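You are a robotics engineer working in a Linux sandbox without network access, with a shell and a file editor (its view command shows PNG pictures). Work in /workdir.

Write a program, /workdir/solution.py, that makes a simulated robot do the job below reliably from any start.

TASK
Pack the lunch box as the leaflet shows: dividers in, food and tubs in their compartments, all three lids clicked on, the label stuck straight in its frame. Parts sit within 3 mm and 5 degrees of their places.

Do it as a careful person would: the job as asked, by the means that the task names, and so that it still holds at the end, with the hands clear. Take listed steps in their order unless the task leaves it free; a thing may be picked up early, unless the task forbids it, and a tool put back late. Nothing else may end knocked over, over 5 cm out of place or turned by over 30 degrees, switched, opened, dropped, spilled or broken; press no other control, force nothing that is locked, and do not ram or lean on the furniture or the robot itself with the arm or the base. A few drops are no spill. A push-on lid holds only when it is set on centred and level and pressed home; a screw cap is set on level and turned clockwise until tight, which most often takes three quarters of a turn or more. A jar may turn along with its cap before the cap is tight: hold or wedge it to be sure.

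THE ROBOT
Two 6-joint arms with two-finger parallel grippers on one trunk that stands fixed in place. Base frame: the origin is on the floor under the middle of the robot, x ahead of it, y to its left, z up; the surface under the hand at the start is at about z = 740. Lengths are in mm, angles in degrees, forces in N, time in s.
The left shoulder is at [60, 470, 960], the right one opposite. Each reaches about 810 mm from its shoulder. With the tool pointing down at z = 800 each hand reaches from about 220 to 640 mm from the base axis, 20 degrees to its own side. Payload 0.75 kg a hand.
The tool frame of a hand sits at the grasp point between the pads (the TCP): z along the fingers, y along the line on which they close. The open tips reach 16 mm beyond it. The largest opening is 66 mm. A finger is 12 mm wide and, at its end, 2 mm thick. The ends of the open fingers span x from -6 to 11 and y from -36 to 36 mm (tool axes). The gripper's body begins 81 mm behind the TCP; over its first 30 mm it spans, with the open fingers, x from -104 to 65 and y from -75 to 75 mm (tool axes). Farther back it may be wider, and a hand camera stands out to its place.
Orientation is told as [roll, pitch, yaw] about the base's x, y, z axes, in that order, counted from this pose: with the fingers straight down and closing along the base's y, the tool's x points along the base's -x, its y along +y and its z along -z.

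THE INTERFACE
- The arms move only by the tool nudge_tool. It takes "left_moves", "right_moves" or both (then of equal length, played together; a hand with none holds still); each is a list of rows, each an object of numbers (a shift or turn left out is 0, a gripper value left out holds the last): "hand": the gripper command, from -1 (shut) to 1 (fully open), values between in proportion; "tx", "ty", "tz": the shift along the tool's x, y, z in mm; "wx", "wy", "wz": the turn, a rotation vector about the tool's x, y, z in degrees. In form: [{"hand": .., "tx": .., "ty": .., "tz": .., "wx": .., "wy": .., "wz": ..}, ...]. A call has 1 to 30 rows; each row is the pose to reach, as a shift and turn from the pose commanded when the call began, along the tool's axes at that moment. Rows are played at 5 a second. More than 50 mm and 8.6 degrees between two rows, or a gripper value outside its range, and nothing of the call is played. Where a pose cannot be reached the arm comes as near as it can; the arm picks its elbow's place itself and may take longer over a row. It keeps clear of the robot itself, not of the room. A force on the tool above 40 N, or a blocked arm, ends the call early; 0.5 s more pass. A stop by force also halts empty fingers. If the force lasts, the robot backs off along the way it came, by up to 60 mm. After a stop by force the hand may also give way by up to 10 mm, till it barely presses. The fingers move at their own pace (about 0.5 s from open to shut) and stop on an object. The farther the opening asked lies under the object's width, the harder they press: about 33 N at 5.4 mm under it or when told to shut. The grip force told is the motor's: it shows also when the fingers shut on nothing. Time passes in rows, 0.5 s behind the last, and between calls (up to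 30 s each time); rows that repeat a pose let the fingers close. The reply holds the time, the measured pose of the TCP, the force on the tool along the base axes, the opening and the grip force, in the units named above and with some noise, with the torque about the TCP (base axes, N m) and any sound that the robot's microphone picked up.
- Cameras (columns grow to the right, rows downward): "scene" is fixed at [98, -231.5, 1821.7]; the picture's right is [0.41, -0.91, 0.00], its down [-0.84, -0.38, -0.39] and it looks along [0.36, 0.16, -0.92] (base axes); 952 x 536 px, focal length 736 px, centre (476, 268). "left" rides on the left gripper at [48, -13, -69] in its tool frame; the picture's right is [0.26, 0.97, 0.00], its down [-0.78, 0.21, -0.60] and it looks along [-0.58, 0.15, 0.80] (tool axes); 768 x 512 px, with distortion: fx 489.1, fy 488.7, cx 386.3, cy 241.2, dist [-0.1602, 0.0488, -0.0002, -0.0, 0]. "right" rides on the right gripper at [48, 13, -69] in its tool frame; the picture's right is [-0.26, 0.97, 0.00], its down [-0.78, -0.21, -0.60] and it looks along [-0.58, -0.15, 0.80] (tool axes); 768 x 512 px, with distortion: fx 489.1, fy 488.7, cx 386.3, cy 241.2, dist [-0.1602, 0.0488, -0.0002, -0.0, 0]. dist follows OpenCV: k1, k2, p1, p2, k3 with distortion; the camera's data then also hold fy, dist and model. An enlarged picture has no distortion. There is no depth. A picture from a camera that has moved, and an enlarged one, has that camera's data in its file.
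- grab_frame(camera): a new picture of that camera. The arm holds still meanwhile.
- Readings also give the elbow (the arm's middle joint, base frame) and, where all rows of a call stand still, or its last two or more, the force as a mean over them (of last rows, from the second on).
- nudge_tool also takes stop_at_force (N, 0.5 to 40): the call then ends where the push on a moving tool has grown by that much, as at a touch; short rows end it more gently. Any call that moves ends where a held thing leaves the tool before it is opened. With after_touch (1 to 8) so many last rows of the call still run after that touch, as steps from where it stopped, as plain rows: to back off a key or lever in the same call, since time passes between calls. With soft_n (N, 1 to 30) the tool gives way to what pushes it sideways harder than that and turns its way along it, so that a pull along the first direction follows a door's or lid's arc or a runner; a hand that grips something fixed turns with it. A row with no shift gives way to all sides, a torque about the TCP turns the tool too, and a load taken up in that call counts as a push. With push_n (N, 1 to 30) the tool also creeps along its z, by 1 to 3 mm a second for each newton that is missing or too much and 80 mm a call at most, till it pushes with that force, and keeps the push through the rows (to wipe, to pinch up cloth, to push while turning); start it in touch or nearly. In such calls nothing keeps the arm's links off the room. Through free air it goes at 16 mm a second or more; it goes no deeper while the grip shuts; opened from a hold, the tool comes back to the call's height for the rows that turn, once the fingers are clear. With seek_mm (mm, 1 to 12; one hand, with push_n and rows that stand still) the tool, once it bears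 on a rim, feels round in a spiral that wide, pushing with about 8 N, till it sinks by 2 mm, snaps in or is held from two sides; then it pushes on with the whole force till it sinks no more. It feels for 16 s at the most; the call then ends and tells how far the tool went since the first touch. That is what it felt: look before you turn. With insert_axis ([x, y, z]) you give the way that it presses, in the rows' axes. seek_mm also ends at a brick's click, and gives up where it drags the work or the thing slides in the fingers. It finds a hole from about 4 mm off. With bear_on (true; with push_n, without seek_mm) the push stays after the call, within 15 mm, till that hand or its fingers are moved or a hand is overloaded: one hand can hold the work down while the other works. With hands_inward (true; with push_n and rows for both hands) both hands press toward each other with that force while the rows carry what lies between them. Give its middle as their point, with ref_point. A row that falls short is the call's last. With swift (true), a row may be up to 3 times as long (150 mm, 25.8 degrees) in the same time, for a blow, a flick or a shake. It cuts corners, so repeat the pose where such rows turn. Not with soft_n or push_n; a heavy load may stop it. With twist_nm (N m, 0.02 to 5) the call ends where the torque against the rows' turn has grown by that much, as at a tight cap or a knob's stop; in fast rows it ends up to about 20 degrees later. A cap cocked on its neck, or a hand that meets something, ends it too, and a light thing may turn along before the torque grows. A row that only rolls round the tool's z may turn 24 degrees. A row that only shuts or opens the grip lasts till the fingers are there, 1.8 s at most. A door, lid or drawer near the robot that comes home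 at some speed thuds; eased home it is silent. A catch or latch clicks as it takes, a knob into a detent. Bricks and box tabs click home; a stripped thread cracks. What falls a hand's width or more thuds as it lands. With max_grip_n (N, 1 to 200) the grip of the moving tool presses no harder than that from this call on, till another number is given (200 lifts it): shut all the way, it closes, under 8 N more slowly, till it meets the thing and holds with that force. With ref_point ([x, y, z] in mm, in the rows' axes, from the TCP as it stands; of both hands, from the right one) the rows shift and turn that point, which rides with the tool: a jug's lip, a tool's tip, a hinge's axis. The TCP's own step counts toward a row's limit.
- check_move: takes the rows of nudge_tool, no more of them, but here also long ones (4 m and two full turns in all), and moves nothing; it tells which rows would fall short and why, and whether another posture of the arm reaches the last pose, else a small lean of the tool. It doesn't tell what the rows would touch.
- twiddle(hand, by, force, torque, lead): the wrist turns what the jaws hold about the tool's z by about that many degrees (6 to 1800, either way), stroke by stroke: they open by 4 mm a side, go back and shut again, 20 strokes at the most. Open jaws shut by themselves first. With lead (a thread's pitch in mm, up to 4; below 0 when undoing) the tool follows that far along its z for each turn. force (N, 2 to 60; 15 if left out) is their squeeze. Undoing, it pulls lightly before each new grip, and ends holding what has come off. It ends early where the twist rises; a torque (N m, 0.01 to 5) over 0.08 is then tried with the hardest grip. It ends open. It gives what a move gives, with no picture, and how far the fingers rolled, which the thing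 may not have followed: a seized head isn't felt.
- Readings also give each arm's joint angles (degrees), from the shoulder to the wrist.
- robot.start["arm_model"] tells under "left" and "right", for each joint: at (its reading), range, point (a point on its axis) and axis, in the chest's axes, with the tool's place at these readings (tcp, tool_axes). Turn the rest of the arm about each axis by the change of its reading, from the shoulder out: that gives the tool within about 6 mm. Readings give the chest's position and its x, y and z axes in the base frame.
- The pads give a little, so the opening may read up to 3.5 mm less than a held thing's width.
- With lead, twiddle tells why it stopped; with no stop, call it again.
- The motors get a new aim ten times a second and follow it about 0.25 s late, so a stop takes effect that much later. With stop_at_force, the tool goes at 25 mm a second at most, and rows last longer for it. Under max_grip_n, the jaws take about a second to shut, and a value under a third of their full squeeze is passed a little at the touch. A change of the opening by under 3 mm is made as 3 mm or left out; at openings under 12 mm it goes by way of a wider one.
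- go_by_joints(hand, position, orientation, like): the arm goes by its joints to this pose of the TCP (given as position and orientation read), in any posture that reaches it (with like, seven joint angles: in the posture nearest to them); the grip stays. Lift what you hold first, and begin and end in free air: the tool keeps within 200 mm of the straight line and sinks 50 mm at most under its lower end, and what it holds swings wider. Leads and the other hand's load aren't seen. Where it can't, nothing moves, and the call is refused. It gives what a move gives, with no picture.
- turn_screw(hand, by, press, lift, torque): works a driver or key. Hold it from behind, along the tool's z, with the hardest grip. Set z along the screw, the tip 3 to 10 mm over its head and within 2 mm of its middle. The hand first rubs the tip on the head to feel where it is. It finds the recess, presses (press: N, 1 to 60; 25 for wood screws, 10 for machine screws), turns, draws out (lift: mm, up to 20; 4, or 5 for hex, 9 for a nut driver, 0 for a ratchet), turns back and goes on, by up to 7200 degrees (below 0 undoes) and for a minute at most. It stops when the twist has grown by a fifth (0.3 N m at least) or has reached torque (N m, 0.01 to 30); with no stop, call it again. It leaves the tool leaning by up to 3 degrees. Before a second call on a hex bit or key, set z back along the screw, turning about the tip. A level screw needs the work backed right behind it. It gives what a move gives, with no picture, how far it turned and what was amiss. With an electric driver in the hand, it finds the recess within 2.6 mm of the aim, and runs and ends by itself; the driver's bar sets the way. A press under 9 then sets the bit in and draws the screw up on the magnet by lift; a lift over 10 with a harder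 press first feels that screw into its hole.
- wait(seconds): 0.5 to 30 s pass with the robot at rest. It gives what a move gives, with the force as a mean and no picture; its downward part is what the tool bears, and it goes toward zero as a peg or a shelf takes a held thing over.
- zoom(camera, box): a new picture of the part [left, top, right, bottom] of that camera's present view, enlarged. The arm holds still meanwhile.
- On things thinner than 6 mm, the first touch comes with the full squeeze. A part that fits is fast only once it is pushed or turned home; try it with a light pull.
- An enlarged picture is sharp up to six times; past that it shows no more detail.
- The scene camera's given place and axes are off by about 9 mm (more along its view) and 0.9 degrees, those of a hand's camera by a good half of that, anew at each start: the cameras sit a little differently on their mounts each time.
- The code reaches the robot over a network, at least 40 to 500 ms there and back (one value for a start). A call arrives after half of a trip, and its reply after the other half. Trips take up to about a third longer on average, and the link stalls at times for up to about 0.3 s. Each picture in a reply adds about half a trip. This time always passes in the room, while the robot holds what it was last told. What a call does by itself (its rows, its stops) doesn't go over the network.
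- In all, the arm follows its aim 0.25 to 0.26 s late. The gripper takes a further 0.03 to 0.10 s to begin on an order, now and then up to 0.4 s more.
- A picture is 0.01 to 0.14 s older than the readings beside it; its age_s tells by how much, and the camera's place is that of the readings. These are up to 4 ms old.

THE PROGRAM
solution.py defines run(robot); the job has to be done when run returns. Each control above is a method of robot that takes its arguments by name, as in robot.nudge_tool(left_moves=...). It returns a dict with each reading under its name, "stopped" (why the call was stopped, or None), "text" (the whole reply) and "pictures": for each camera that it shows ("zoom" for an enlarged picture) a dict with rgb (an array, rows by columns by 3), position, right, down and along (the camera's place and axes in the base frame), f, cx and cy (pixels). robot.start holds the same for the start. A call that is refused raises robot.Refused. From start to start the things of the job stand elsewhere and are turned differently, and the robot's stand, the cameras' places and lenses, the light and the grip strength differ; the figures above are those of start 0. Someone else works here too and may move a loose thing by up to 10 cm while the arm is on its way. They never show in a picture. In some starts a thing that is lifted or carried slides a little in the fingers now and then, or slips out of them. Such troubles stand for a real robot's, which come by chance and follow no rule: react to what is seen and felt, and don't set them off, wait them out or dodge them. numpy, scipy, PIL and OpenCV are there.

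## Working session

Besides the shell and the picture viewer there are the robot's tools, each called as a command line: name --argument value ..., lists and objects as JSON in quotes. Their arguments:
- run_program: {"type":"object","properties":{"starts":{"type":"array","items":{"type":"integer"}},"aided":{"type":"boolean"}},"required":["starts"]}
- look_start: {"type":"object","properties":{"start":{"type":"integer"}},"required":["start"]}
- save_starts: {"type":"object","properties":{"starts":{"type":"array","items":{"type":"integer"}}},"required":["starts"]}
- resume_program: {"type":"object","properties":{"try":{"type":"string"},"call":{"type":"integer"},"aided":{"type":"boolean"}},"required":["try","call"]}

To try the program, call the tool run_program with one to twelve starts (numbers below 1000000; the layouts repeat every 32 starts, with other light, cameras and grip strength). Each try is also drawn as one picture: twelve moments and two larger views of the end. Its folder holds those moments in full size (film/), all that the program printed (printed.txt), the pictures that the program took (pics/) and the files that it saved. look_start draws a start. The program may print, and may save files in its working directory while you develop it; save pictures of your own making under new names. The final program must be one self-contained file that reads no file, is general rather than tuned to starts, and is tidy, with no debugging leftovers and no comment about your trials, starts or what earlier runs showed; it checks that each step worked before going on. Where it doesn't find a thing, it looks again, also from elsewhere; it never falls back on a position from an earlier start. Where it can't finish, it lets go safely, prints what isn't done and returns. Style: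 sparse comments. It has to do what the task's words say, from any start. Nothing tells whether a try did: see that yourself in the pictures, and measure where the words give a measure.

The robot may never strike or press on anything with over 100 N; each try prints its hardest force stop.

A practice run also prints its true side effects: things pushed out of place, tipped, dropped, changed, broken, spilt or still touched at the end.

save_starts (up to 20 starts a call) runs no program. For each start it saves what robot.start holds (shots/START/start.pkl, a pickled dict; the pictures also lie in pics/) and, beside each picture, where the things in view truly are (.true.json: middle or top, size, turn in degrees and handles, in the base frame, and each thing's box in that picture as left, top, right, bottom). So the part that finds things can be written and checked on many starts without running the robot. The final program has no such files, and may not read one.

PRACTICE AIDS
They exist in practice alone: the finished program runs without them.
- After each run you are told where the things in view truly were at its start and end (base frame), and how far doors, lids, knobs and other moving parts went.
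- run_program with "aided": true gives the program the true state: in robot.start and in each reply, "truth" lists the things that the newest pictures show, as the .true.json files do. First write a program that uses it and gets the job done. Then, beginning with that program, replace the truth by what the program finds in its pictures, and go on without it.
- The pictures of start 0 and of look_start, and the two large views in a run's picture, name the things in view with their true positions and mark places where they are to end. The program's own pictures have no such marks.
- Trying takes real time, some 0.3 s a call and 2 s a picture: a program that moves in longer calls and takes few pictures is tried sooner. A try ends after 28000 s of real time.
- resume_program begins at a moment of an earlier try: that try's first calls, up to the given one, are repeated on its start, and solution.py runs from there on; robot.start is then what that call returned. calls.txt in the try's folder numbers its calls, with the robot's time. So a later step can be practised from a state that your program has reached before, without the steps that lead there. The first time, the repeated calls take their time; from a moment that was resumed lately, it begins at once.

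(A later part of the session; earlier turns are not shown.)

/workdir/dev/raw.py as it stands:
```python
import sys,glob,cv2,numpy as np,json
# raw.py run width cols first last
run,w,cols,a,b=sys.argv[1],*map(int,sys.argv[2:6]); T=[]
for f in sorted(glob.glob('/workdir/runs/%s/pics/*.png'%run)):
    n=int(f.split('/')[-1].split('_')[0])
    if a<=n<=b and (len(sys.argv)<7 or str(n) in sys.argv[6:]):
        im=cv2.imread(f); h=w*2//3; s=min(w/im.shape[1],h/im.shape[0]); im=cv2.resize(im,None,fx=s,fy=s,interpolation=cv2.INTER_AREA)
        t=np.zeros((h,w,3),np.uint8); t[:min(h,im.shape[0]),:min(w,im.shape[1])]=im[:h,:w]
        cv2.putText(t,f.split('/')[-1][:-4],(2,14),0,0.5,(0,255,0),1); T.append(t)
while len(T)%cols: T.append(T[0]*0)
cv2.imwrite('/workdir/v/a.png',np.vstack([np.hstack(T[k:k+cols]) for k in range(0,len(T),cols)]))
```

View /workdir/v/a.png

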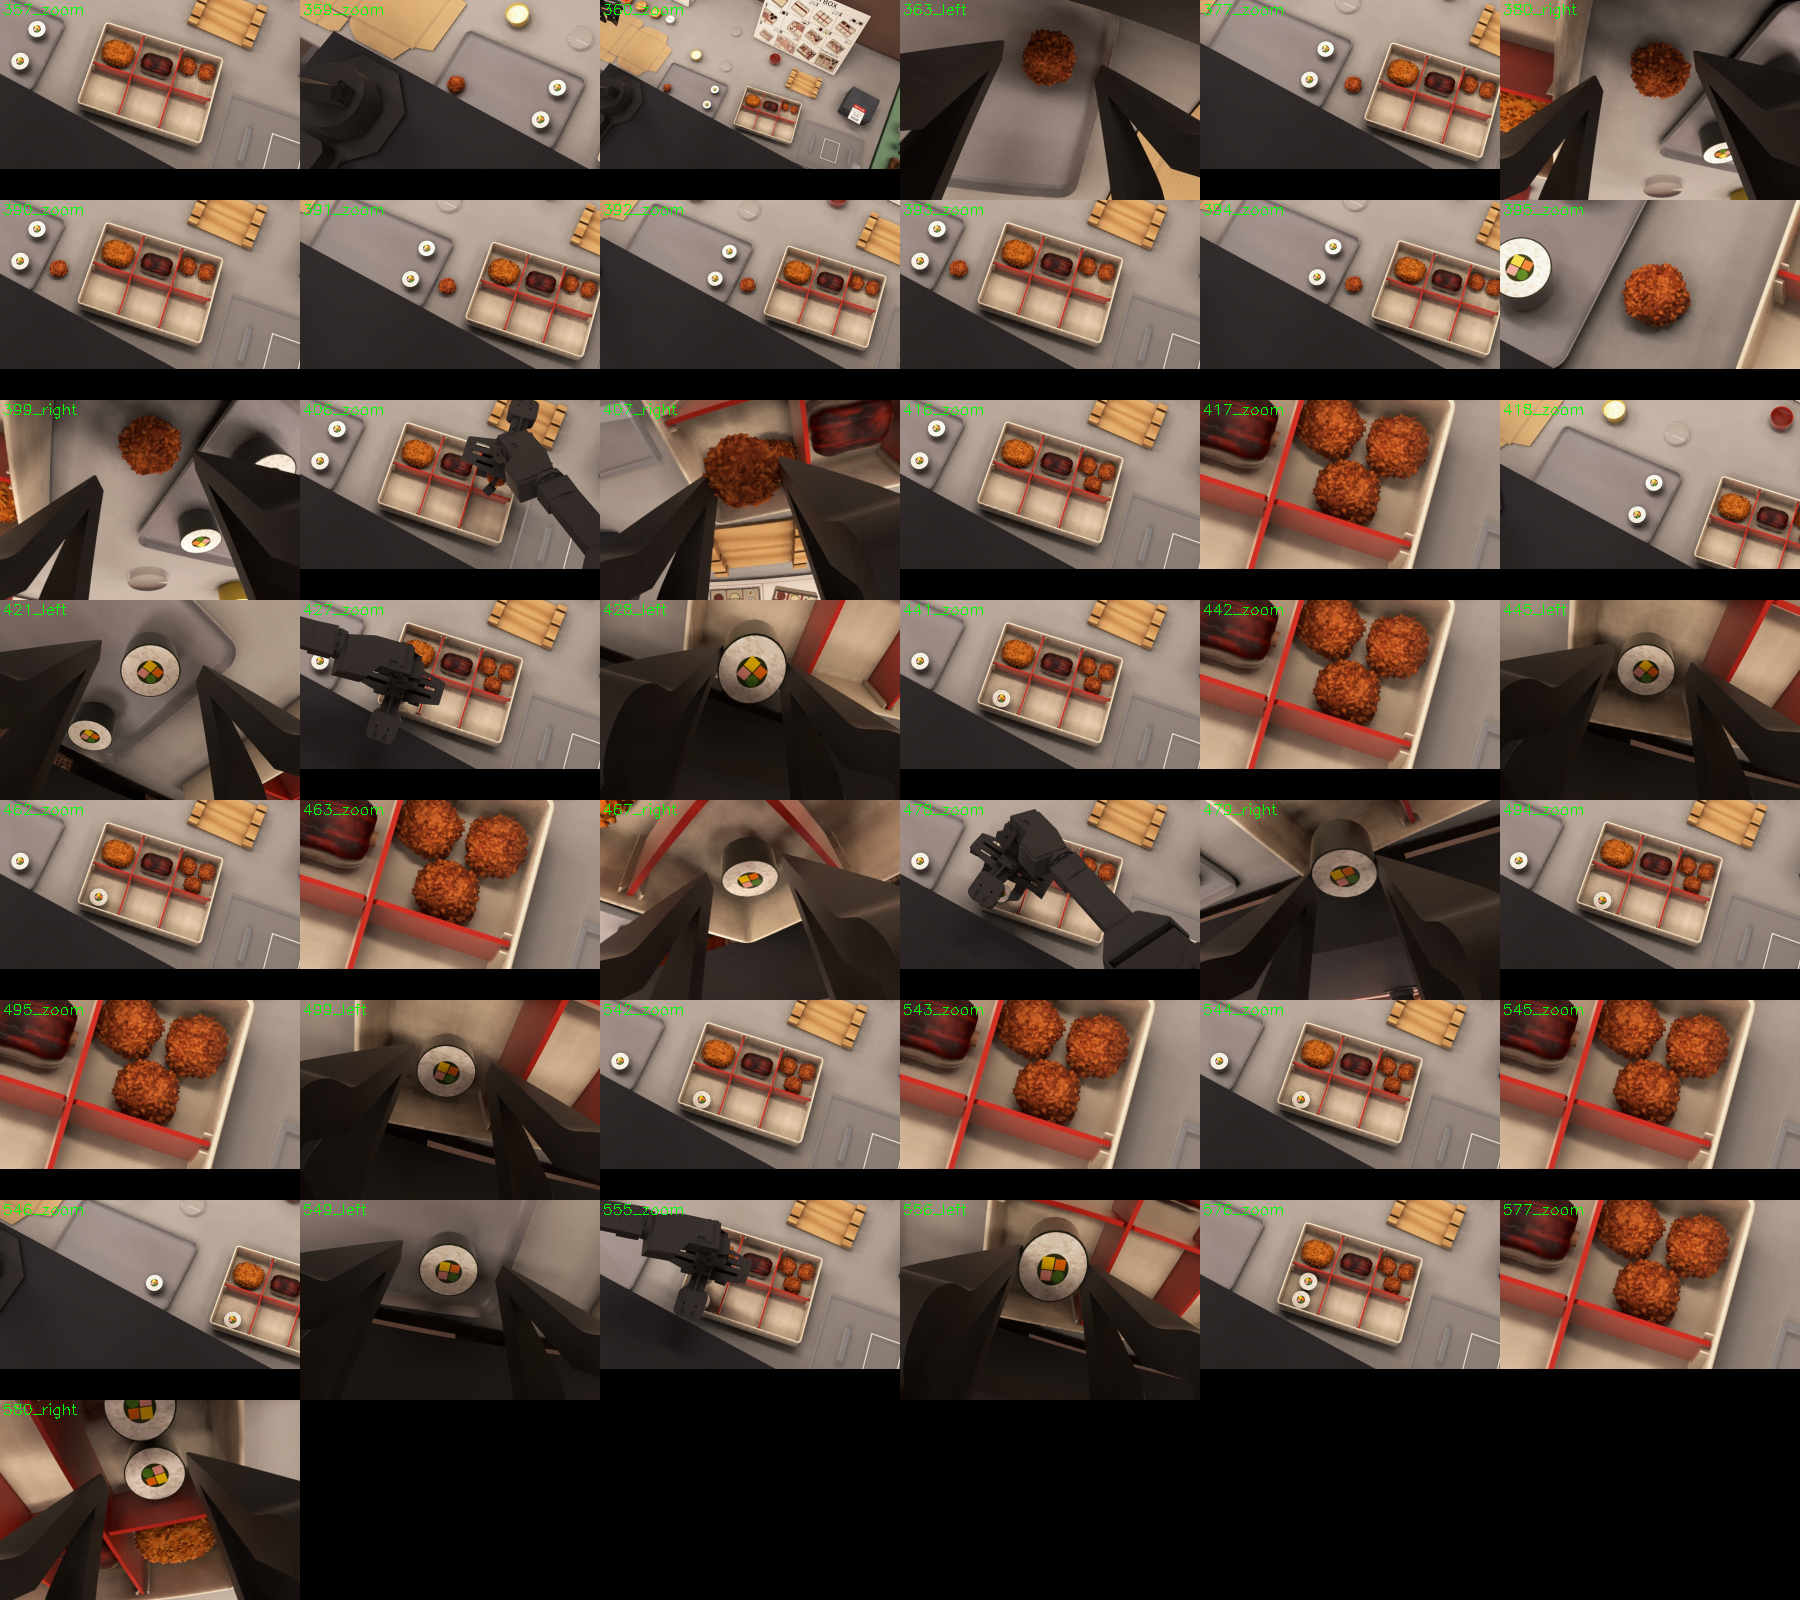

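```bash
cd /workdir && cat src/20_arm.py; awk 'NR>=385 && NR<=492 {printf "%s:%.1f%s ", $1,$2-p,substr($4,1,1)} {p=$2}' runs/095_start439/calls.txt
```

```text
# ---------------------------------------------------------------- arms

JOINTS = [0, 1, 3, 4, 5, 6]
# Half the play that friction leaves between a joint and its command, in degrees.
PLAY = np.array([0.27, 0.7, 0.48, 0.08, 0.18, 0.38])
# The share of it that a joint has to be led by while the others move too.
LEAD = np.array([0.9, 1.0, 0.72, 1.0, 1.0, 1.0])
# The joints' stiffness in N m a degree.
STIFFNESS = np.array([0.75, 4.6, 4.0, 0.4, 0.65, 0.3])
# Where an arm may wait, swung outward: drawn in, or with the elbow out too.
RESTS = np.array([[swing, -25.0, 113, 0, 92, 0] for swing in range(-15, -116, -10)]
                 + [[swing, 15.0, 85, 0, 80, 0] for swing in range(-55, -116, -10)])
OPENING = 66.0


class Arm:
    """One arm. Poses are true ones unless called told; joint angles are as read."""

    def __init__(self, robot, side):
        self.robot, self.side = robot, side
        model = robot.start["arm_model"][side]
        points = np.array(model["point"], float)
        self.sense = 1 if model["axis"][0][2] > 0 else -1
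        self.shoulder = points[1] + np.round(robot.start["chest position"])
        self.upper, self.fore = norm(points[3] - points[1]), norm(points[5] - points[3])
        self.hand = norm(model["tcp"] - points[5])
        elbow = points[3] - points[1]
        self.crook = np.degrees(np.arctan2(elbow @ heading(self.sense * model["at"][0]), elbow[2])) - model["at"][1]
        self.limits = np.array(model["range"], float)[JOINTS]
        self.offset = self.calibrated = np.zeros(6)
        self.base = Pose()
        self.snaps = 0
        self.read(robot.start)
        self.command = self.sent = self.q.copy()
        self.told_mount = self.told(self.q).inv() * told_pose(robot.start["pictures"][side])
        self.mount = self.told_mount
        self.play = PLAY.copy()
        self.white = np.ones(3)
        self.gap = OPENING

    def told(self, q):
        swing = rz(self.sense * q[0])
        fore = swing @ ry(q[1] + q[2])
        R = fore @ rz(self.sense * q[3]) @ ry(q[4]) @ rz(self.sense * q[5])
        upper = swing @ ry(q[1] + self.crook)
        return Pose(self.shoulder + self.upper * upper[:, 2] + self.fore * fore[:, 2] + self.hand * R[:, 2], R)

    def told_joints(self, pose, near):
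        """The joint angles nearest to near, and by how far the wrist stays inside the arm's reach."""
        wrist = pose.p - self.hand * pose.R[:, 2] - self.shoulder
        span = norm(wrist)
        spare = self.upper + self.fore - span
        span = np.clip(span, 50, self.upper + self.fore - 0.01)
        lift = np.degrees(np.arccos((self.upper ** 2 + span ** 2 - self.fore ** 2) / (2 * self.upper * span)))
        bend = np.degrees(np.arccos((span ** 2 - self.upper ** 2 - self.fore ** 2) / (2 * self.upper * self.fore)))
        swing = bearing(wrist)
        shoulder = np.degrees(np.arctan2(norm(wrist[:2]), wrist[2])) - lift - self.crook
        elbow = bend + self.crook
        M = (rz(swing) @ ry(shoulder + elbow)).T @ pose.R
        options = []
        for s in (1, -1):
            roll = bearing(s * M[:2, 2])
            pitch = s * np.degrees(np.arccos(np.clip(M[2, 2], -1, 1)))
            spin = bearing(((rz(roll) @ ry(pitch)).T @ M)[:, 0])
            options.append(np.array([self.sense * swing, shoulder, elbow, self.sense * roll, pitch, self.sense * spin]))
        return min(options, key=lambda q: abs(wrap(q[3] - near[3]))), spare

    def forward(self, q):
        return self.base * self.told(q + self.offset)

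    def apart(self, first, second):
        return norm(self.forward(first).p - self.forward(second).p)

    def joints(self, pose, near=None, spare=8.0, margin=4.0):
        """Joint angles for a pose, or None where it is out of reach."""
        q, left = self.told_joints(self.base.inv() * pose, np.zeros(6) if near is None else near)
        q = q - self.offset
        inside = (q > self.limits[:, 0] + margin) & (q < self.limits[:, 1] - margin)
        return q if left >= spare and inside.all() else None

    def read(self, reply):
        roll, pitch, yaw = reply[self.side + "_orientation"]
        pose = Pose(reply[self.side + "_position"], rz(yaw) @ ry(pitch) @ rx(roll) @ DOWNWARD)
        angles = np.array(reply[self.side + "_joint angles"], float)[JOINTS]
        self.q = self.told_joints(pose, angles)[0] if abs(angles[4]) > 8 else angles
        self.width = reply[self.side + "_width"]
        self.snaps += "snap" in str(reply.get("heard"))
        self.reply = reply

    @property
    def pose(self):
        return self.forward(self.q)

    def play_at(self, q):
        """The shoulder's friction grows with its load."""
        wrist = self.upper * np.sin(np.radians(q[1] + self.crook)) + self.fore * np.sin(np.radians(q[1] + q[2]))
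        return self.play * [1, 0.2 + 0.8 * abs(wrist) / 450, 1, 1, 1, 1]

    def send(self, commands, gap=None, **options):
        """Plays joint commands as rows. Returns whether all were played."""
        if gap is not None:
            self.gap = gap
        steps, last = [], self.command
        for command in commands:
            change = self.told(last).to(self.told(command))
            n = int(max(norm(change[:3]) / 45, norm(change[3:]) / 8)) + 1
            steps += [last + (command - last) * k / n for k in range(1, n + 1)]
            last = command
        over = next((k for k, q in enumerate(steps) if q[4] * self.command[4] < 0), None)
        if over is None:
            return self.play_rows(steps, gap, options)
        bent = [k for k, q in enumerate(steps) if abs(q[4]) > 8]
        before = max([k for k in bent if k < over], default=-1)
        after = min([k for k in bent if k >= over], default=len(steps) - 1)
        return (self.play_rows(steps[:before + 1], gap, options) and self.flip_wrist(steps[before + 1:after + 1])
                and self.send(steps[after + 1:], gap, **options))

    def flip_wrist(self, steps):
        """Passes the stretched wrist, where rows don't say which way it shall bend."""
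        q, pose = steps[-1], self.told(steps[-1])
        M = pose.R @ DOWNWARD
        angles = np.degrees([np.arctan2(M[2, 1], M[2, 2]), -np.arcsin(M[2, 0]), np.arctan2(M[1, 0], M[0, 0])])
        try:
            self.read(self.robot.go_by_joints(hand=self.side, position=pose.p.tolist(), orientation=angles.tolist(),
                                              like=np.insert(q, 2, 0.0).tolist()))
        except self.robot.Refused:
            self.play_rows(steps, None, {})
        done = not self.reply["stopped"] and np.abs(self.q - q).max() < 20
        self.command = q.copy() if done else self.q.copy()
        return done

    def play_rows(self, steps, gap, options):
        for first in range(0, len(steps), 30):
            base, rows = self.told(self.command).inv(), []
            for command in steps[first:first + 30]:
                step = base * self.told(command)
                row = dict(zip(("tx", "ty", "tz", "wx", "wy", "wz"), map(float, np.r_[step.p, rotvec(step.R)])))
                rows.append(row if gap is None else dict(row, hand=float(np.clip(2 * gap / OPENING - 1, -1, 1))))
            reply = self.robot.nudge_tool(**{self.side + "_moves": rows}, **options)
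            self.read(reply)
            if reply["stopped"] or "out of reach" in reply["text"]:
                self.command = self.q.copy()
                return False
            self.command = self.sent = steps[first:first + 30][-1].copy()
        return True

    def track(self, path, gap=None, free=True, **options):
        """Follows joint angles, leading each joint by its play. In free air the readings correct that lead."""
        lead, last, commands = self.command - self.q, self.q, []
        lead = np.clip(lead, -self.play_at(last), self.play_at(last))
        for q in path:
            lead = lead + (np.sign(q - last) * LEAD * self.play_at(q) - lead) * np.minimum(1, np.abs(q - last) / 0.06)
            commands.append(q + lead)
            last = q
        start = self.q
        done = self.send(commands, gap, **options)
        if done and free:
            play, lag = self.play_at(self.q), self.command - self.q
            sliding = (np.abs(self.q - start) > 0.1) & (np.abs(lead) > 0.9 * LEAD * play)
            self.command = self.q + np.where(sliding, (lag + lead) / 2, np.clip(lag, -1.2 * play, 1.2 * play))
        return done

    def line(self, goal, speed=120.0, near=None):
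        """Joint angles along a straight line, from here or from the posture near, easing in and out."""
        path, near = [], self.q if near is None else near
        start = self.forward(near)
        change = start.to(goal)
        for part in eased(max(norm(change[:3]) / speed, norm(change[3:]) / (speed / 4))):
            near = self.joints(start.nudged(change * part), near, 0.5 if part > 0.999 else -3.0, 0.0)
            if near is None:
                raise OutOfReach(self)
            path.append(near)
        return path

    def go(self, *goals, speed=120.0, gap=None, **options):
        path = []
        for goal in goals:
            path += self.line(goal, speed, path[-1] if path else None)
        return self.track(path, gap, **options)

    def arc(self, start, end, tuck, lift):
        """Joint angles along a way by the joints. Midway the arm is drawn in by a share and lifted by some degrees."""
        def postures(parts):
            q, bow = start + np.outer(parts, end - start), np.sin(np.pi * parts).clip(0)[:, None]
            change = tuck * bow * (RESTS[0] - q)[:, 1:3] - bow ** 0.6 * [lift, 0]
            return np.clip(q + change @ [[0, 1, 0, 0, -1, 0], [0, 0, 1, 0, -1, 0]], *self.limits.T)

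        parts = (1 - np.cos(np.linspace(0, np.pi, 21))) / 2
        marks = postures(parts)
        shifts = np.linalg.norm(np.diff([self.forward(q).p for q in marks], axis=0), axis=1)
        times = np.cumsum([0, *np.maximum(shifts / 220, np.abs(np.diff(marks, axis=0)).max(1) / 38)])
        return list(postures(np.interp(eased(max(times[-1], lift / 8)) * times[-1], times, parts)))

    def settle(self, goal, within=0.8, point=(0, 0, 0), height=1.2, turn=0.8, patience=10):
        """Corrects in free air until a point of the tool is where the goal has it; the demands ease with each try.

        Joints that have arrived are left in the middle of their play, where they keep still.
        """
        target = self.joints(goal, self.q, 0.5, 0.0)
        if target is None:
            raise OutOfReach(self)
        stuck = np.zeros(6)
        for k in range(patience + 9):
            start, play, at = self.q, self.play_at(self.q), self.pose(point)
            error, slack = goal(point) - at, 1 + 0.07 * k + 0.2 * max(0, k - patience)
            if max(norm(error[:2]) / within, abs(error[2]) / height, norm(self.pose.to(goal)[3:]) / turn) <= slack:
                return
            J = np.column_stack([(self.forward(start + step)(point) - at) / 0.01 for step in 0.01 * np.eye(6)])
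            miss = target - start
            miss[3:] *= np.abs(miss[3:]) > 0.6 * turn
            rest = error - J @ miss
            miss[:3] += np.linalg.solve(J[:, :3].T @ J[:, :3] + 2 * np.eye(3), J[:, :3].T @ rest)
            effect = np.linalg.norm(J * np.array([1 / within, 1 / within, 1 / height])[:, None], axis=0)
            sense = np.sign(miss) * (np.abs(miss) * np.maximum(effect, 1 / turn) > 0.4)
            lead = np.maximum(sense * (self.command - start) + 0.25 * play * (stuck == sense), 0.6 * play)
            if not self.send([start + 0.8 * miss * np.abs(sense) + sense * np.minimum(lead, 2.2 * play)]):
                raise Mishap("the %s hand was stopped" % self.side)
            stuck = sense * (sense * (self.q - start) < 0.3 * np.abs(miss))

    def rest(self, goal, within, point, height, turn, patience):
        """Settles and lets the joints go slack, unless that keeps moving the tool off again."""
        for attempt in range(4):
            self.settle(goal, within, point, height, turn, patience)
            before = self.pose(point)
            if attempt < 3:
                self.relax()
            error = goal(point) - self.pose(point)
            if norm(self.pose(point) - before) < 1 or max(norm(error[:2]) / within, abs(error[2]) / height) < 1.5:
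                return

    def pressing(self, q, point, force):
        """The command under which a point of the tool, held up in the posture q, pushes down with this force."""
        lever = np.array([self.forward(q)(point)[2] - self.forward(q + step)(point)[2] for step in 0.01 * np.eye(6)])
        lever = np.degrees(lever / 0.01) / 1000
        return q + force * lever / STIFFNESS + self.play_at(q) * np.clip(lever / 0.03, -1, 1)

    def feel_play(self):
        """Measures the joints' play by moving them to and fro."""
        home, lags = self.command.copy(), []
        for sense in (1, -1, 1):
            goal = home + sense * 2.0 * np.array([1, -1, 1, 1, -1, 1])
            self.send([self.command + (goal - self.command) * part for part in np.linspace(0.1, 1, 10)])
            lags.append(self.command - self.q)
        first = (lags[0] + lags[2]) / 2
        felt = np.abs(first - lags[1]) / 2 / (self.play_at(self.q) / self.play)
        self.play = np.clip((felt + PLAY) / 2, 0.6 * PLAY, 1.3 * PLAY)
        self.command = self.command - (first + lags[1]) / 2

    def set_gap(self, gap, force=200.0, slack=True):
        """Opens or shuts the fingers. Unless its joints go slack first, the arm creeps on toward its command."""
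        if slack:
            self.relax()
        self.send([self.command], gap, max_grip_n=force)
        return self.width

    def relax(self):
        self.send([self.q.copy()])

    def picture(self):
        picture = self.robot.grab_frame(camera=self.side)["pictures"][self.side]
        if abs(self.q[4]) > 8:
            self.q = self.told_joints(told_pose(picture) * self.told_mount.inv(), self.q)[0]
        return picture


def eased(seconds):
    """Parts of a way, one a row, for a move that would take this long at its top speed."""
    if seconds <= 0.2:
        return np.array([1.0]) if seconds < 0.05 else np.array([0.7, 1.0])
    ramp = [0.3, 0.65] if seconds > 0.6 else [0.5]
    tail = [0.7, 0.42, 0.2, 0.07] if seconds > 0.6 else [0.5, 0.15]
    steps = np.array(ramp + [1.0] * max(0, int(np.ceil(5 * seconds - sum(ramp) - sum(tail)))) + tail)
    return np.cumsum(steps) / steps.sum()
385:1.1n 386:1.2n 387:1.7n 388:1.7n 389:1.6n 390:1.1n 391:1.3n 392:7.0n 393:3.3n 394:0.5z 395:1.2z 396:9.3n 397:3.0n 398:0.5g 399:1.8n 400:1.1n 401:1.0n 402:1.1n 403:1.7n 404:1.7n 405:1.1n 406:1.1n 407:1.1n 408:1.2n 409:1.0n 410:3.1n 411:1.2n 412:1.2n 413:7.0n 414:2.9n 415:0.5z 416:1.4z 417:11.3n 418:3.3n 419:0.4g 420:2.0n 421:1.1n 422:1.1n 423:1.5n 424:1.4n 425:1.2n 426:1.1n 427:1.1n 428:1.6n 429:3.7n 430:0.5z 431:0.9g 432:1.6n 433:1.8n 434:1.7n 435:1.7n 436:1.1n 437:1.1n 438:1.1n 439:1.1n 440:1.1n 441:1.1n 442:1.4n 443:1.9n 444:6.9n 445:2.8n 446:0.5z 447:1.2z 448:9.5n 449:3.3n 450:0.4g 451:1.8n 452:1.1n 453:1.7n 454:1.7n 455:1.1n 456:1.1n 457:1.1n 458:1.1n 459:1.1n 460:1.0n 461:1.2n 462:1.1n 463:1.1n 464:1.1n 465:1.1n 466:1.1n 467:1.1n 468:1.1n 469:1.1n 470:1.1n 471:1.1n 472:1.1n 473:1.1n 474:1.1n 475:1.1n 476:1.1n 477:1.0n 478:1.1n 479:5.9n 480:1.8n 481:1.3n 482:1.1n 483:1.0n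 484:1.2n 485:1.1n 486:1.0n 487:1.2n 488:1.1n 489:1.1n 490:7.1n 491:3.2n 492:0.5z 
```

```bash
cd /workdir && python3 dev/raw.py 095_start439 700 2 400 600 441 445 462 467 494 499 542 556; cp v/a.png v/b.png; ls runs/095_start441/pics | grep png | tail -32 | tr '\n' ' '; tail -120 runs/095_start441/calls.txt | awk '{printf "%s:%.1f%s ", $1,$2-p,substr($4,1,1); p=$2}'; cat src/40_things.py | grep -n "ROLL\b\|^ROLL\|squeeze" 
```

```text
667_left.png 684_zoom.png 688_right.png 695_zoom.png 696_right.png 709_zoom.png 725_zoom.png 728_right.png 743_zoom.png 744_zoom.png 745_zoom.png 748_left.png 762_zoom.png 765_right.png 775_zoom.png 776_right.png 801_zoom.png 814_zoom.png 816_zoom.png 819_right.png 827_zoom.png 828_right.png 839_zoom.png 852_zoom.png 854_zoom.png 859_right.png 871_right.png 878_right.png 880_right.png 882_right.png 886_right.png 896_zoom.png 717:1597.8z 718:1.0g 719:2.2n 720:1.5n 721:1.1n 722:1.2n 723:1.3n 724:1.1n 725:1.1n 726:1.2n 727:1.1n 728:1.1n 729:1.2n 730:1.1n 731:1.2n 732:1.1n 733:1.3n 734:1.1n 735:1.1n 736:1.2n 737:1.1n 738:1.2n 739:1.1n 740:1.1n 741:2.2n 742:4.7n 743:0.5z 744:3.8n 745:2.7n 746:1.8n 747:1.1n 748:1.1n 749:1.6n 750:1.7n 751:1.6n 752:1.6n 753:1.4n 754:1.8n 755:4.0n 756:0.5z 757:4.7n 758:0.6z 759:4.2n 760:2.3n 761:0.4g 762:3.2n 763:2.8n 764:1.2n 765:1.4n 766:4.4n 767:3.0n 768:0.6z 769:1.0g 770:2.2n 771:1.1n 772:1.2n 773:2.7n 774:2.0n 775:2.7n 776:2.7n 777:1.1n 778:1.4n 779:4.5n 780:0.5z 781:4.0n 782:2.9n 783:1.7n 784:1.5n 785:1.6n 786:1.5n 787:1.6n 788:1.6n 789:1.5n 790:1.3n 791:1.8n 792:4.2n 793:0.5z 794:3.6n 795:0.5z 796:6.2n 797:1.5g 798:2.5n 799:3.8n 800:0.4g 801:2.6n 802:1.2n 803:1.3n 804:2.7n 805:1.5n 806:3.0n 807:2.9n 808:1.5g 809:2.0n 810:3.2n 811:0.4g 812:2.2n 813:2.8n 814:1.1n 815:1.2n 816:1.2n 817:1.1n 818:0.5g 819:1.9n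 820:0.6g 821:4.4n 822:0.5g 823:2.0n 824:2.9n 825:2.7n 826:0.5g 827:4.8n 828:1.7n 829:1.1n 830:1.3n 831:1.1n 832:7.0n 833:5.7n 834:1.9n 835:4.3n 836:0.6z 56:                 sharp=None, round=False, squeeze=200.0, hold=14.0, width=2.0):
58:        self.marks, self.rough, self.round, self.squeeze, self.hold = marks, rough, round, squeeze, hold
197:        super().__init__(name, hull, rough=1.3, round=True, squeeze=12.0, hold=hold, width=55.2)
226:                    ((1.25, 0.56, 0.2), (0.4, 0.25, 0.6, 2)), rough=3, squeeze=4.0, width=43.2)
228:             rough=2, squeeze=4.0, width=36.0)
230:               rough=3, round=True, squeeze=4.0, width=31.8)
231:ROLL = Kind("rice roll", turned((18.5, 0), (18.5, 22)), ((1.5, 1, 1), (0.3, 0.1, 0.12, 1.5)), (0, 0, 1),
232:            marks=circle(17.7, 22, 80), round=True, squeeze=4.0, hold=15, width=32.5)
234:              circle(24.8, 30, 100), sharp=0.5, round=True, squeeze=8.0, hold=22, width=47.5)
236:             RADISH.marks, round=True, squeeze=8.0, hold=22, width=47.5)
239:                   rough=1.3, round=True, squeeze=12.0, hold=7, width=55.2)
```

View /workdir/v/b.png

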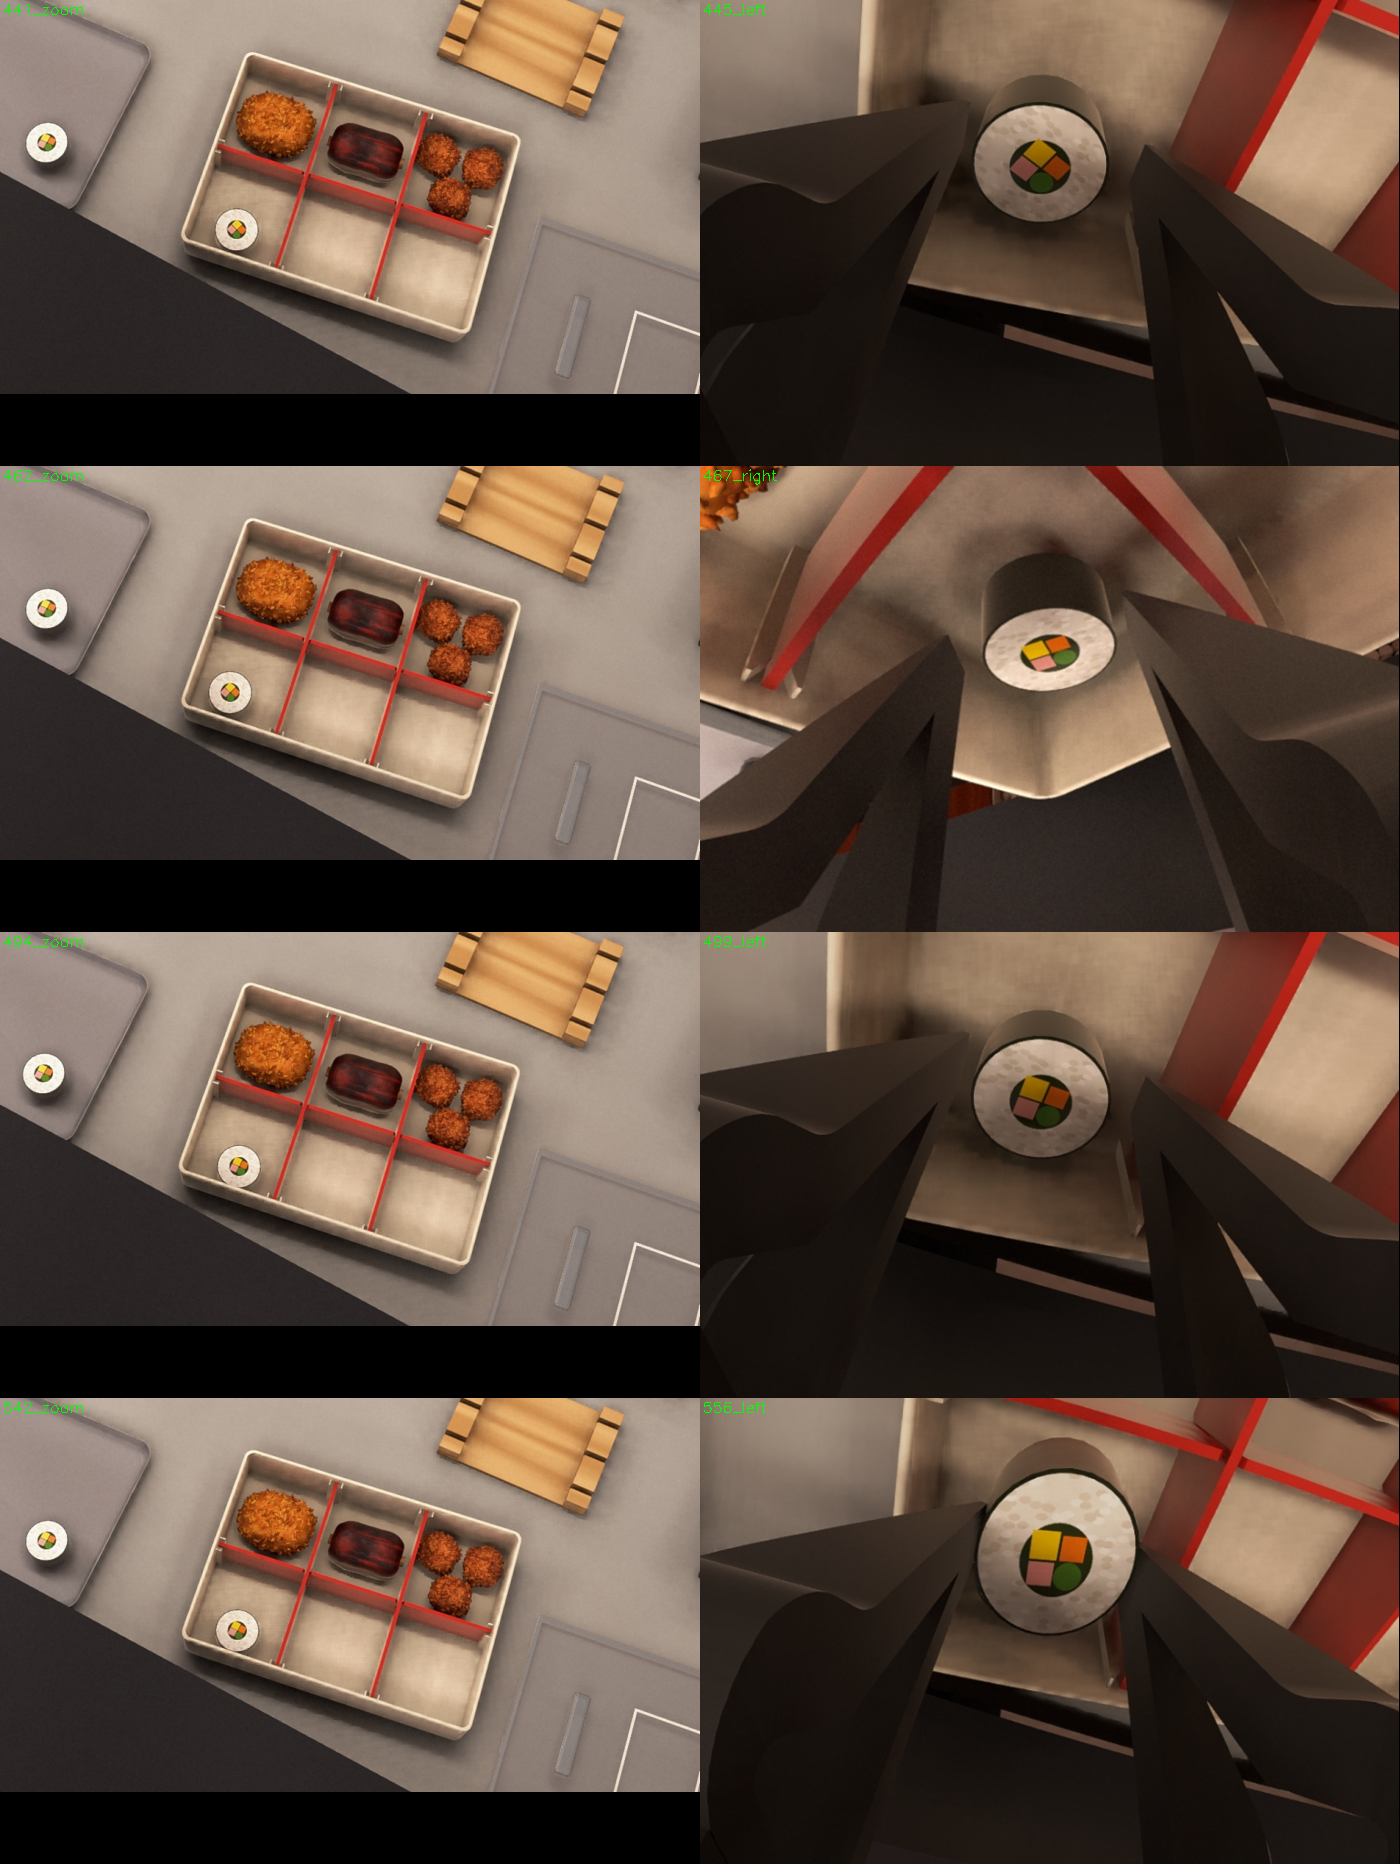

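```bash
cd /workdir && cat > solution.py <<'E'
import numpy as np
def run(robot):
    s = robot.start
    print(s.get("text"))
    for side in ("left", "right"):
        robot.grab_frame(camera=side)
    r = robot.grab_frame(camera="scene")
    for t in r.get("truth", []):
        if "roll" in str(t) or "cream" in str(t):
            print(t)
    print(robot.wait(seconds=1)["text"])
E
python3 dev/raw.py 095_start441 600 3 854 900
```

```text
(no output)
```

View /workdir/v/a.png

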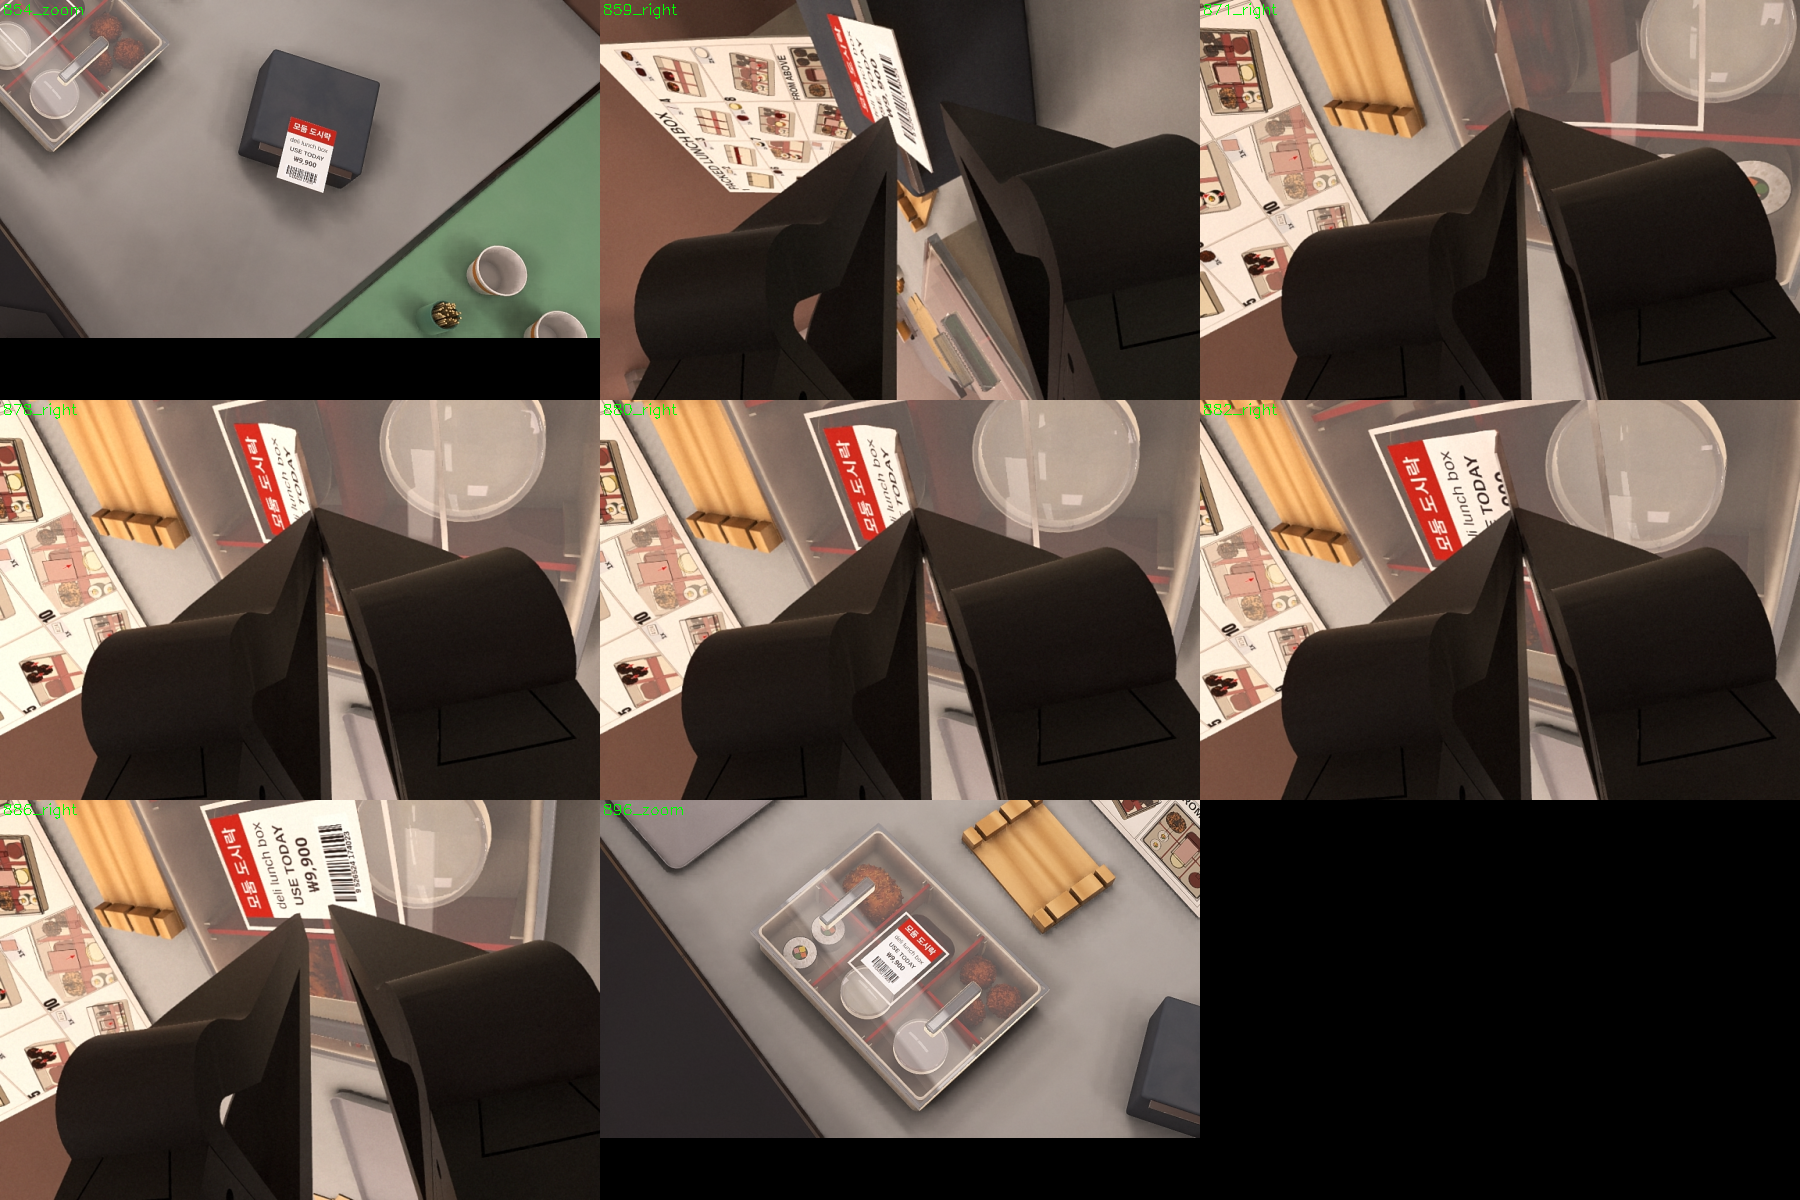

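resume_program --try "runs/095_start439" --call 410 --aided true

```text
start 439: the program ran to its end; ended at 993 s after 4 calls; force stops 0; side effects: lb roll1 is still touched; picture: runs/096_start439/film.png
truly, at the start (base frame, mm): cream lunch box middle [323.0, -86.0, 765.0], turned -79.0 degrees; long divider middle [556.0, -166.0, 766.0], turned -87.0 degrees; short divider middle [486.0, -170.0, 766.0], turned -87.0 degrees; short divider middle [521.0, -168.0, 766.0], turned -87.0 degrees; small croquette middle [291.0, 359.0, 759.0], turned -86.0 degrees; glazed rib middle [299.0, 259.0, 758.0], turned -86.0 degrees; rice roll slice middle [306.0, 164.0, 755.0], turned -86.0 degrees; rice roll slice middle [230.0, 159.0, 755.0], turned -86.0 degrees; chicken bite middle [213.0, 357.0, 758.0], turned -86.0 degrees; chicken bite middle [218.0, 291.0, 758.0], turned -86.0 degrees; chicken bite middle [223.0, 224.0, 758.0], turned -86.0 degrees; radish tub middle [412.0, 329.0, 755.0], turned 105.0 degrees; sauce tub middle [569.0, -2.0, 755.0], turned 174.0 degrees; lunch box label middle [475.0, -410.0, 815.0], turned -94.0 degrees; round tub lid middle [623.0, 235.0, 745.0], turned -161.0 degrees; round tub lid middle [434.0, 185.0, 745.0], turned -85.0 degrees
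truly, at the end (base frame, mm): cream lunch box middle [313.0, -93.0, 765.0], turned -80.0 degrees; long divider middle [314.0, -93.0, 764.0], turned -80.0 degrees; short divider middle [320.0, -133.0, 764.0], turned -170.0 degrees; short divider middle [307.0, -53.0, 764.0], turned -170.0 degrees; small croquette middle [342.0, -6.0, 759.0], turned -80.0 degrees; glazed rib middle [356.0, -87.0, 758.0], turned -80.0 degrees; rice roll slice middle [242.0, -29.0, 753.0], turned -106.0 degrees; rice roll slice middle [230.0, 159.0, 755.0], turned -86.0 degrees; chicken bite middle [353.0, -169.0, 758.0], turned -180.0 degrees; chicken bite middle [391.0, -182.0, 758.0], turned -80.0 degrees; chicken bite middle [384.0, -143.0, 758.0], turned -14.0 degrees; radish tub middle [412.0, 329.0, 755.0], turned 105.0 degrees; sauce tub middle [569.0, -2.0, 755.0], turned 174.0 degrees; lunch box label middle [475.0, -410.0, 815.0], turned -94.0 degrees; round tub lid middle [623.0, 235.0, 745.0], turned -161.0 degrees; round tub lid middle [434.0, 185.0, 745.0], turned -85.0 degrees
time_s: 989.5
left_position: [239.0, -20.8, 782.8]
left_orientation: [0.0, -3.7, -165.1]
left_ft_force: [-0.8, 4.1, 4.0]
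left_mean force: [-0.38, 0.17, 2.55]
left_ft_torque: [-0.05, -0.05, 0.04]
left_width: 0.0
left_finger_force: 26.2
left_joint angles: [68.6, 46.5, 0.0, 71.5, 4.1, 62.4, -98.5]
left_elbow: [154.2, 228.9, 1122.9]
right_position: [275.2, -528.8, 1065.9]
right_orientation: [1.2, 0.0, -15.0]
right_ft_force: [-0.6, -0.5, 0.9]
right_mean force: [0.27, 0.01, -0.03]
right_ft_torque: [-0.02, 0.0, 0.01]
right_width: 40.0
right_finger_force: 0.0
right_joint angles: [-16.4, -25.7, 0.0, 113.9, 1.2, 91.9, -1.5]
right_elbow: [-13.0, -448.0, 1255.7]
left joints allow a turn about the tool's z of: [70.0, -270.0]
chest position: [0.1, -0.1, 960.0]
chest axes: [[1.0, 0.0, 0.0], [0.0, 1.0, 0.0], [0.0, 0.0, 1.0]]
{'name': 'cream lunch box', 'centre': [313.0, -93.0, 765.0], 'size': [246.0, 177.0, 50.0], 'yaw': -80.0, 'tilt': 0, 'foot_top_z': [740.0, 790.0]}
{'name': 'rice roll slice', 'centre': [242.0, -29.0, 753.0], 'size': [37.0, 37.0, 22.0], 'yaw': -106.0, 'tilt': 0, 'foot_top_z': [742.0, 764.0]}
{'name': 'rice roll slice', 'centre': [230.0, 159.0, 755.0], 'size': [37.0, 37.0, 22.0], 'yaw': -86.0, 'tilt': 0, 'foot_top_z': [744.0, 766.0]}
time_s: 993.2
left_position: [239.6, -21.5, 783.0]
left_orientation: [0.4, -3.5, -165.2]
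left_ft_force: [1.4, -2.6, 0.5]
left_mean force: [1.17, -2.95, 1.75]
left_ft_torque: [0.09, 0.07, -0.03]
left_width: 0.0
left_finger_force: 25.7
left_joint angles: [68.6, 46.4, 0.0, 71.7, 4.0, 61.9, -98.5]
left_elbow: [154.1, 229.0, 1123.8]
right_position: [275.2, -528.8, 1065.9]
right_orientation: [1.2, 0.0, -15.0]
right_ft_force: [-0.6, 0.3, -0.5]
right_mean force: [0.07, 0.1, -0.07]
right_ft_torque: [0.0, 0.0, 0.04]
right_width: 40.0
right_finger_force: 0.1
right_joint angles: [-16.4, -25.7, 0.0, 113.9, 1.2, 91.9, -1.5]
right_elbow: [-13.0, -448.0, 1255.7]
chest position: [0.1, -0.1, 960.0]
chest axes: [[1.0, 0.0, 0.0], [0.0, 1.0, 0.0], [0.0, 0.0, 1.0]]
```

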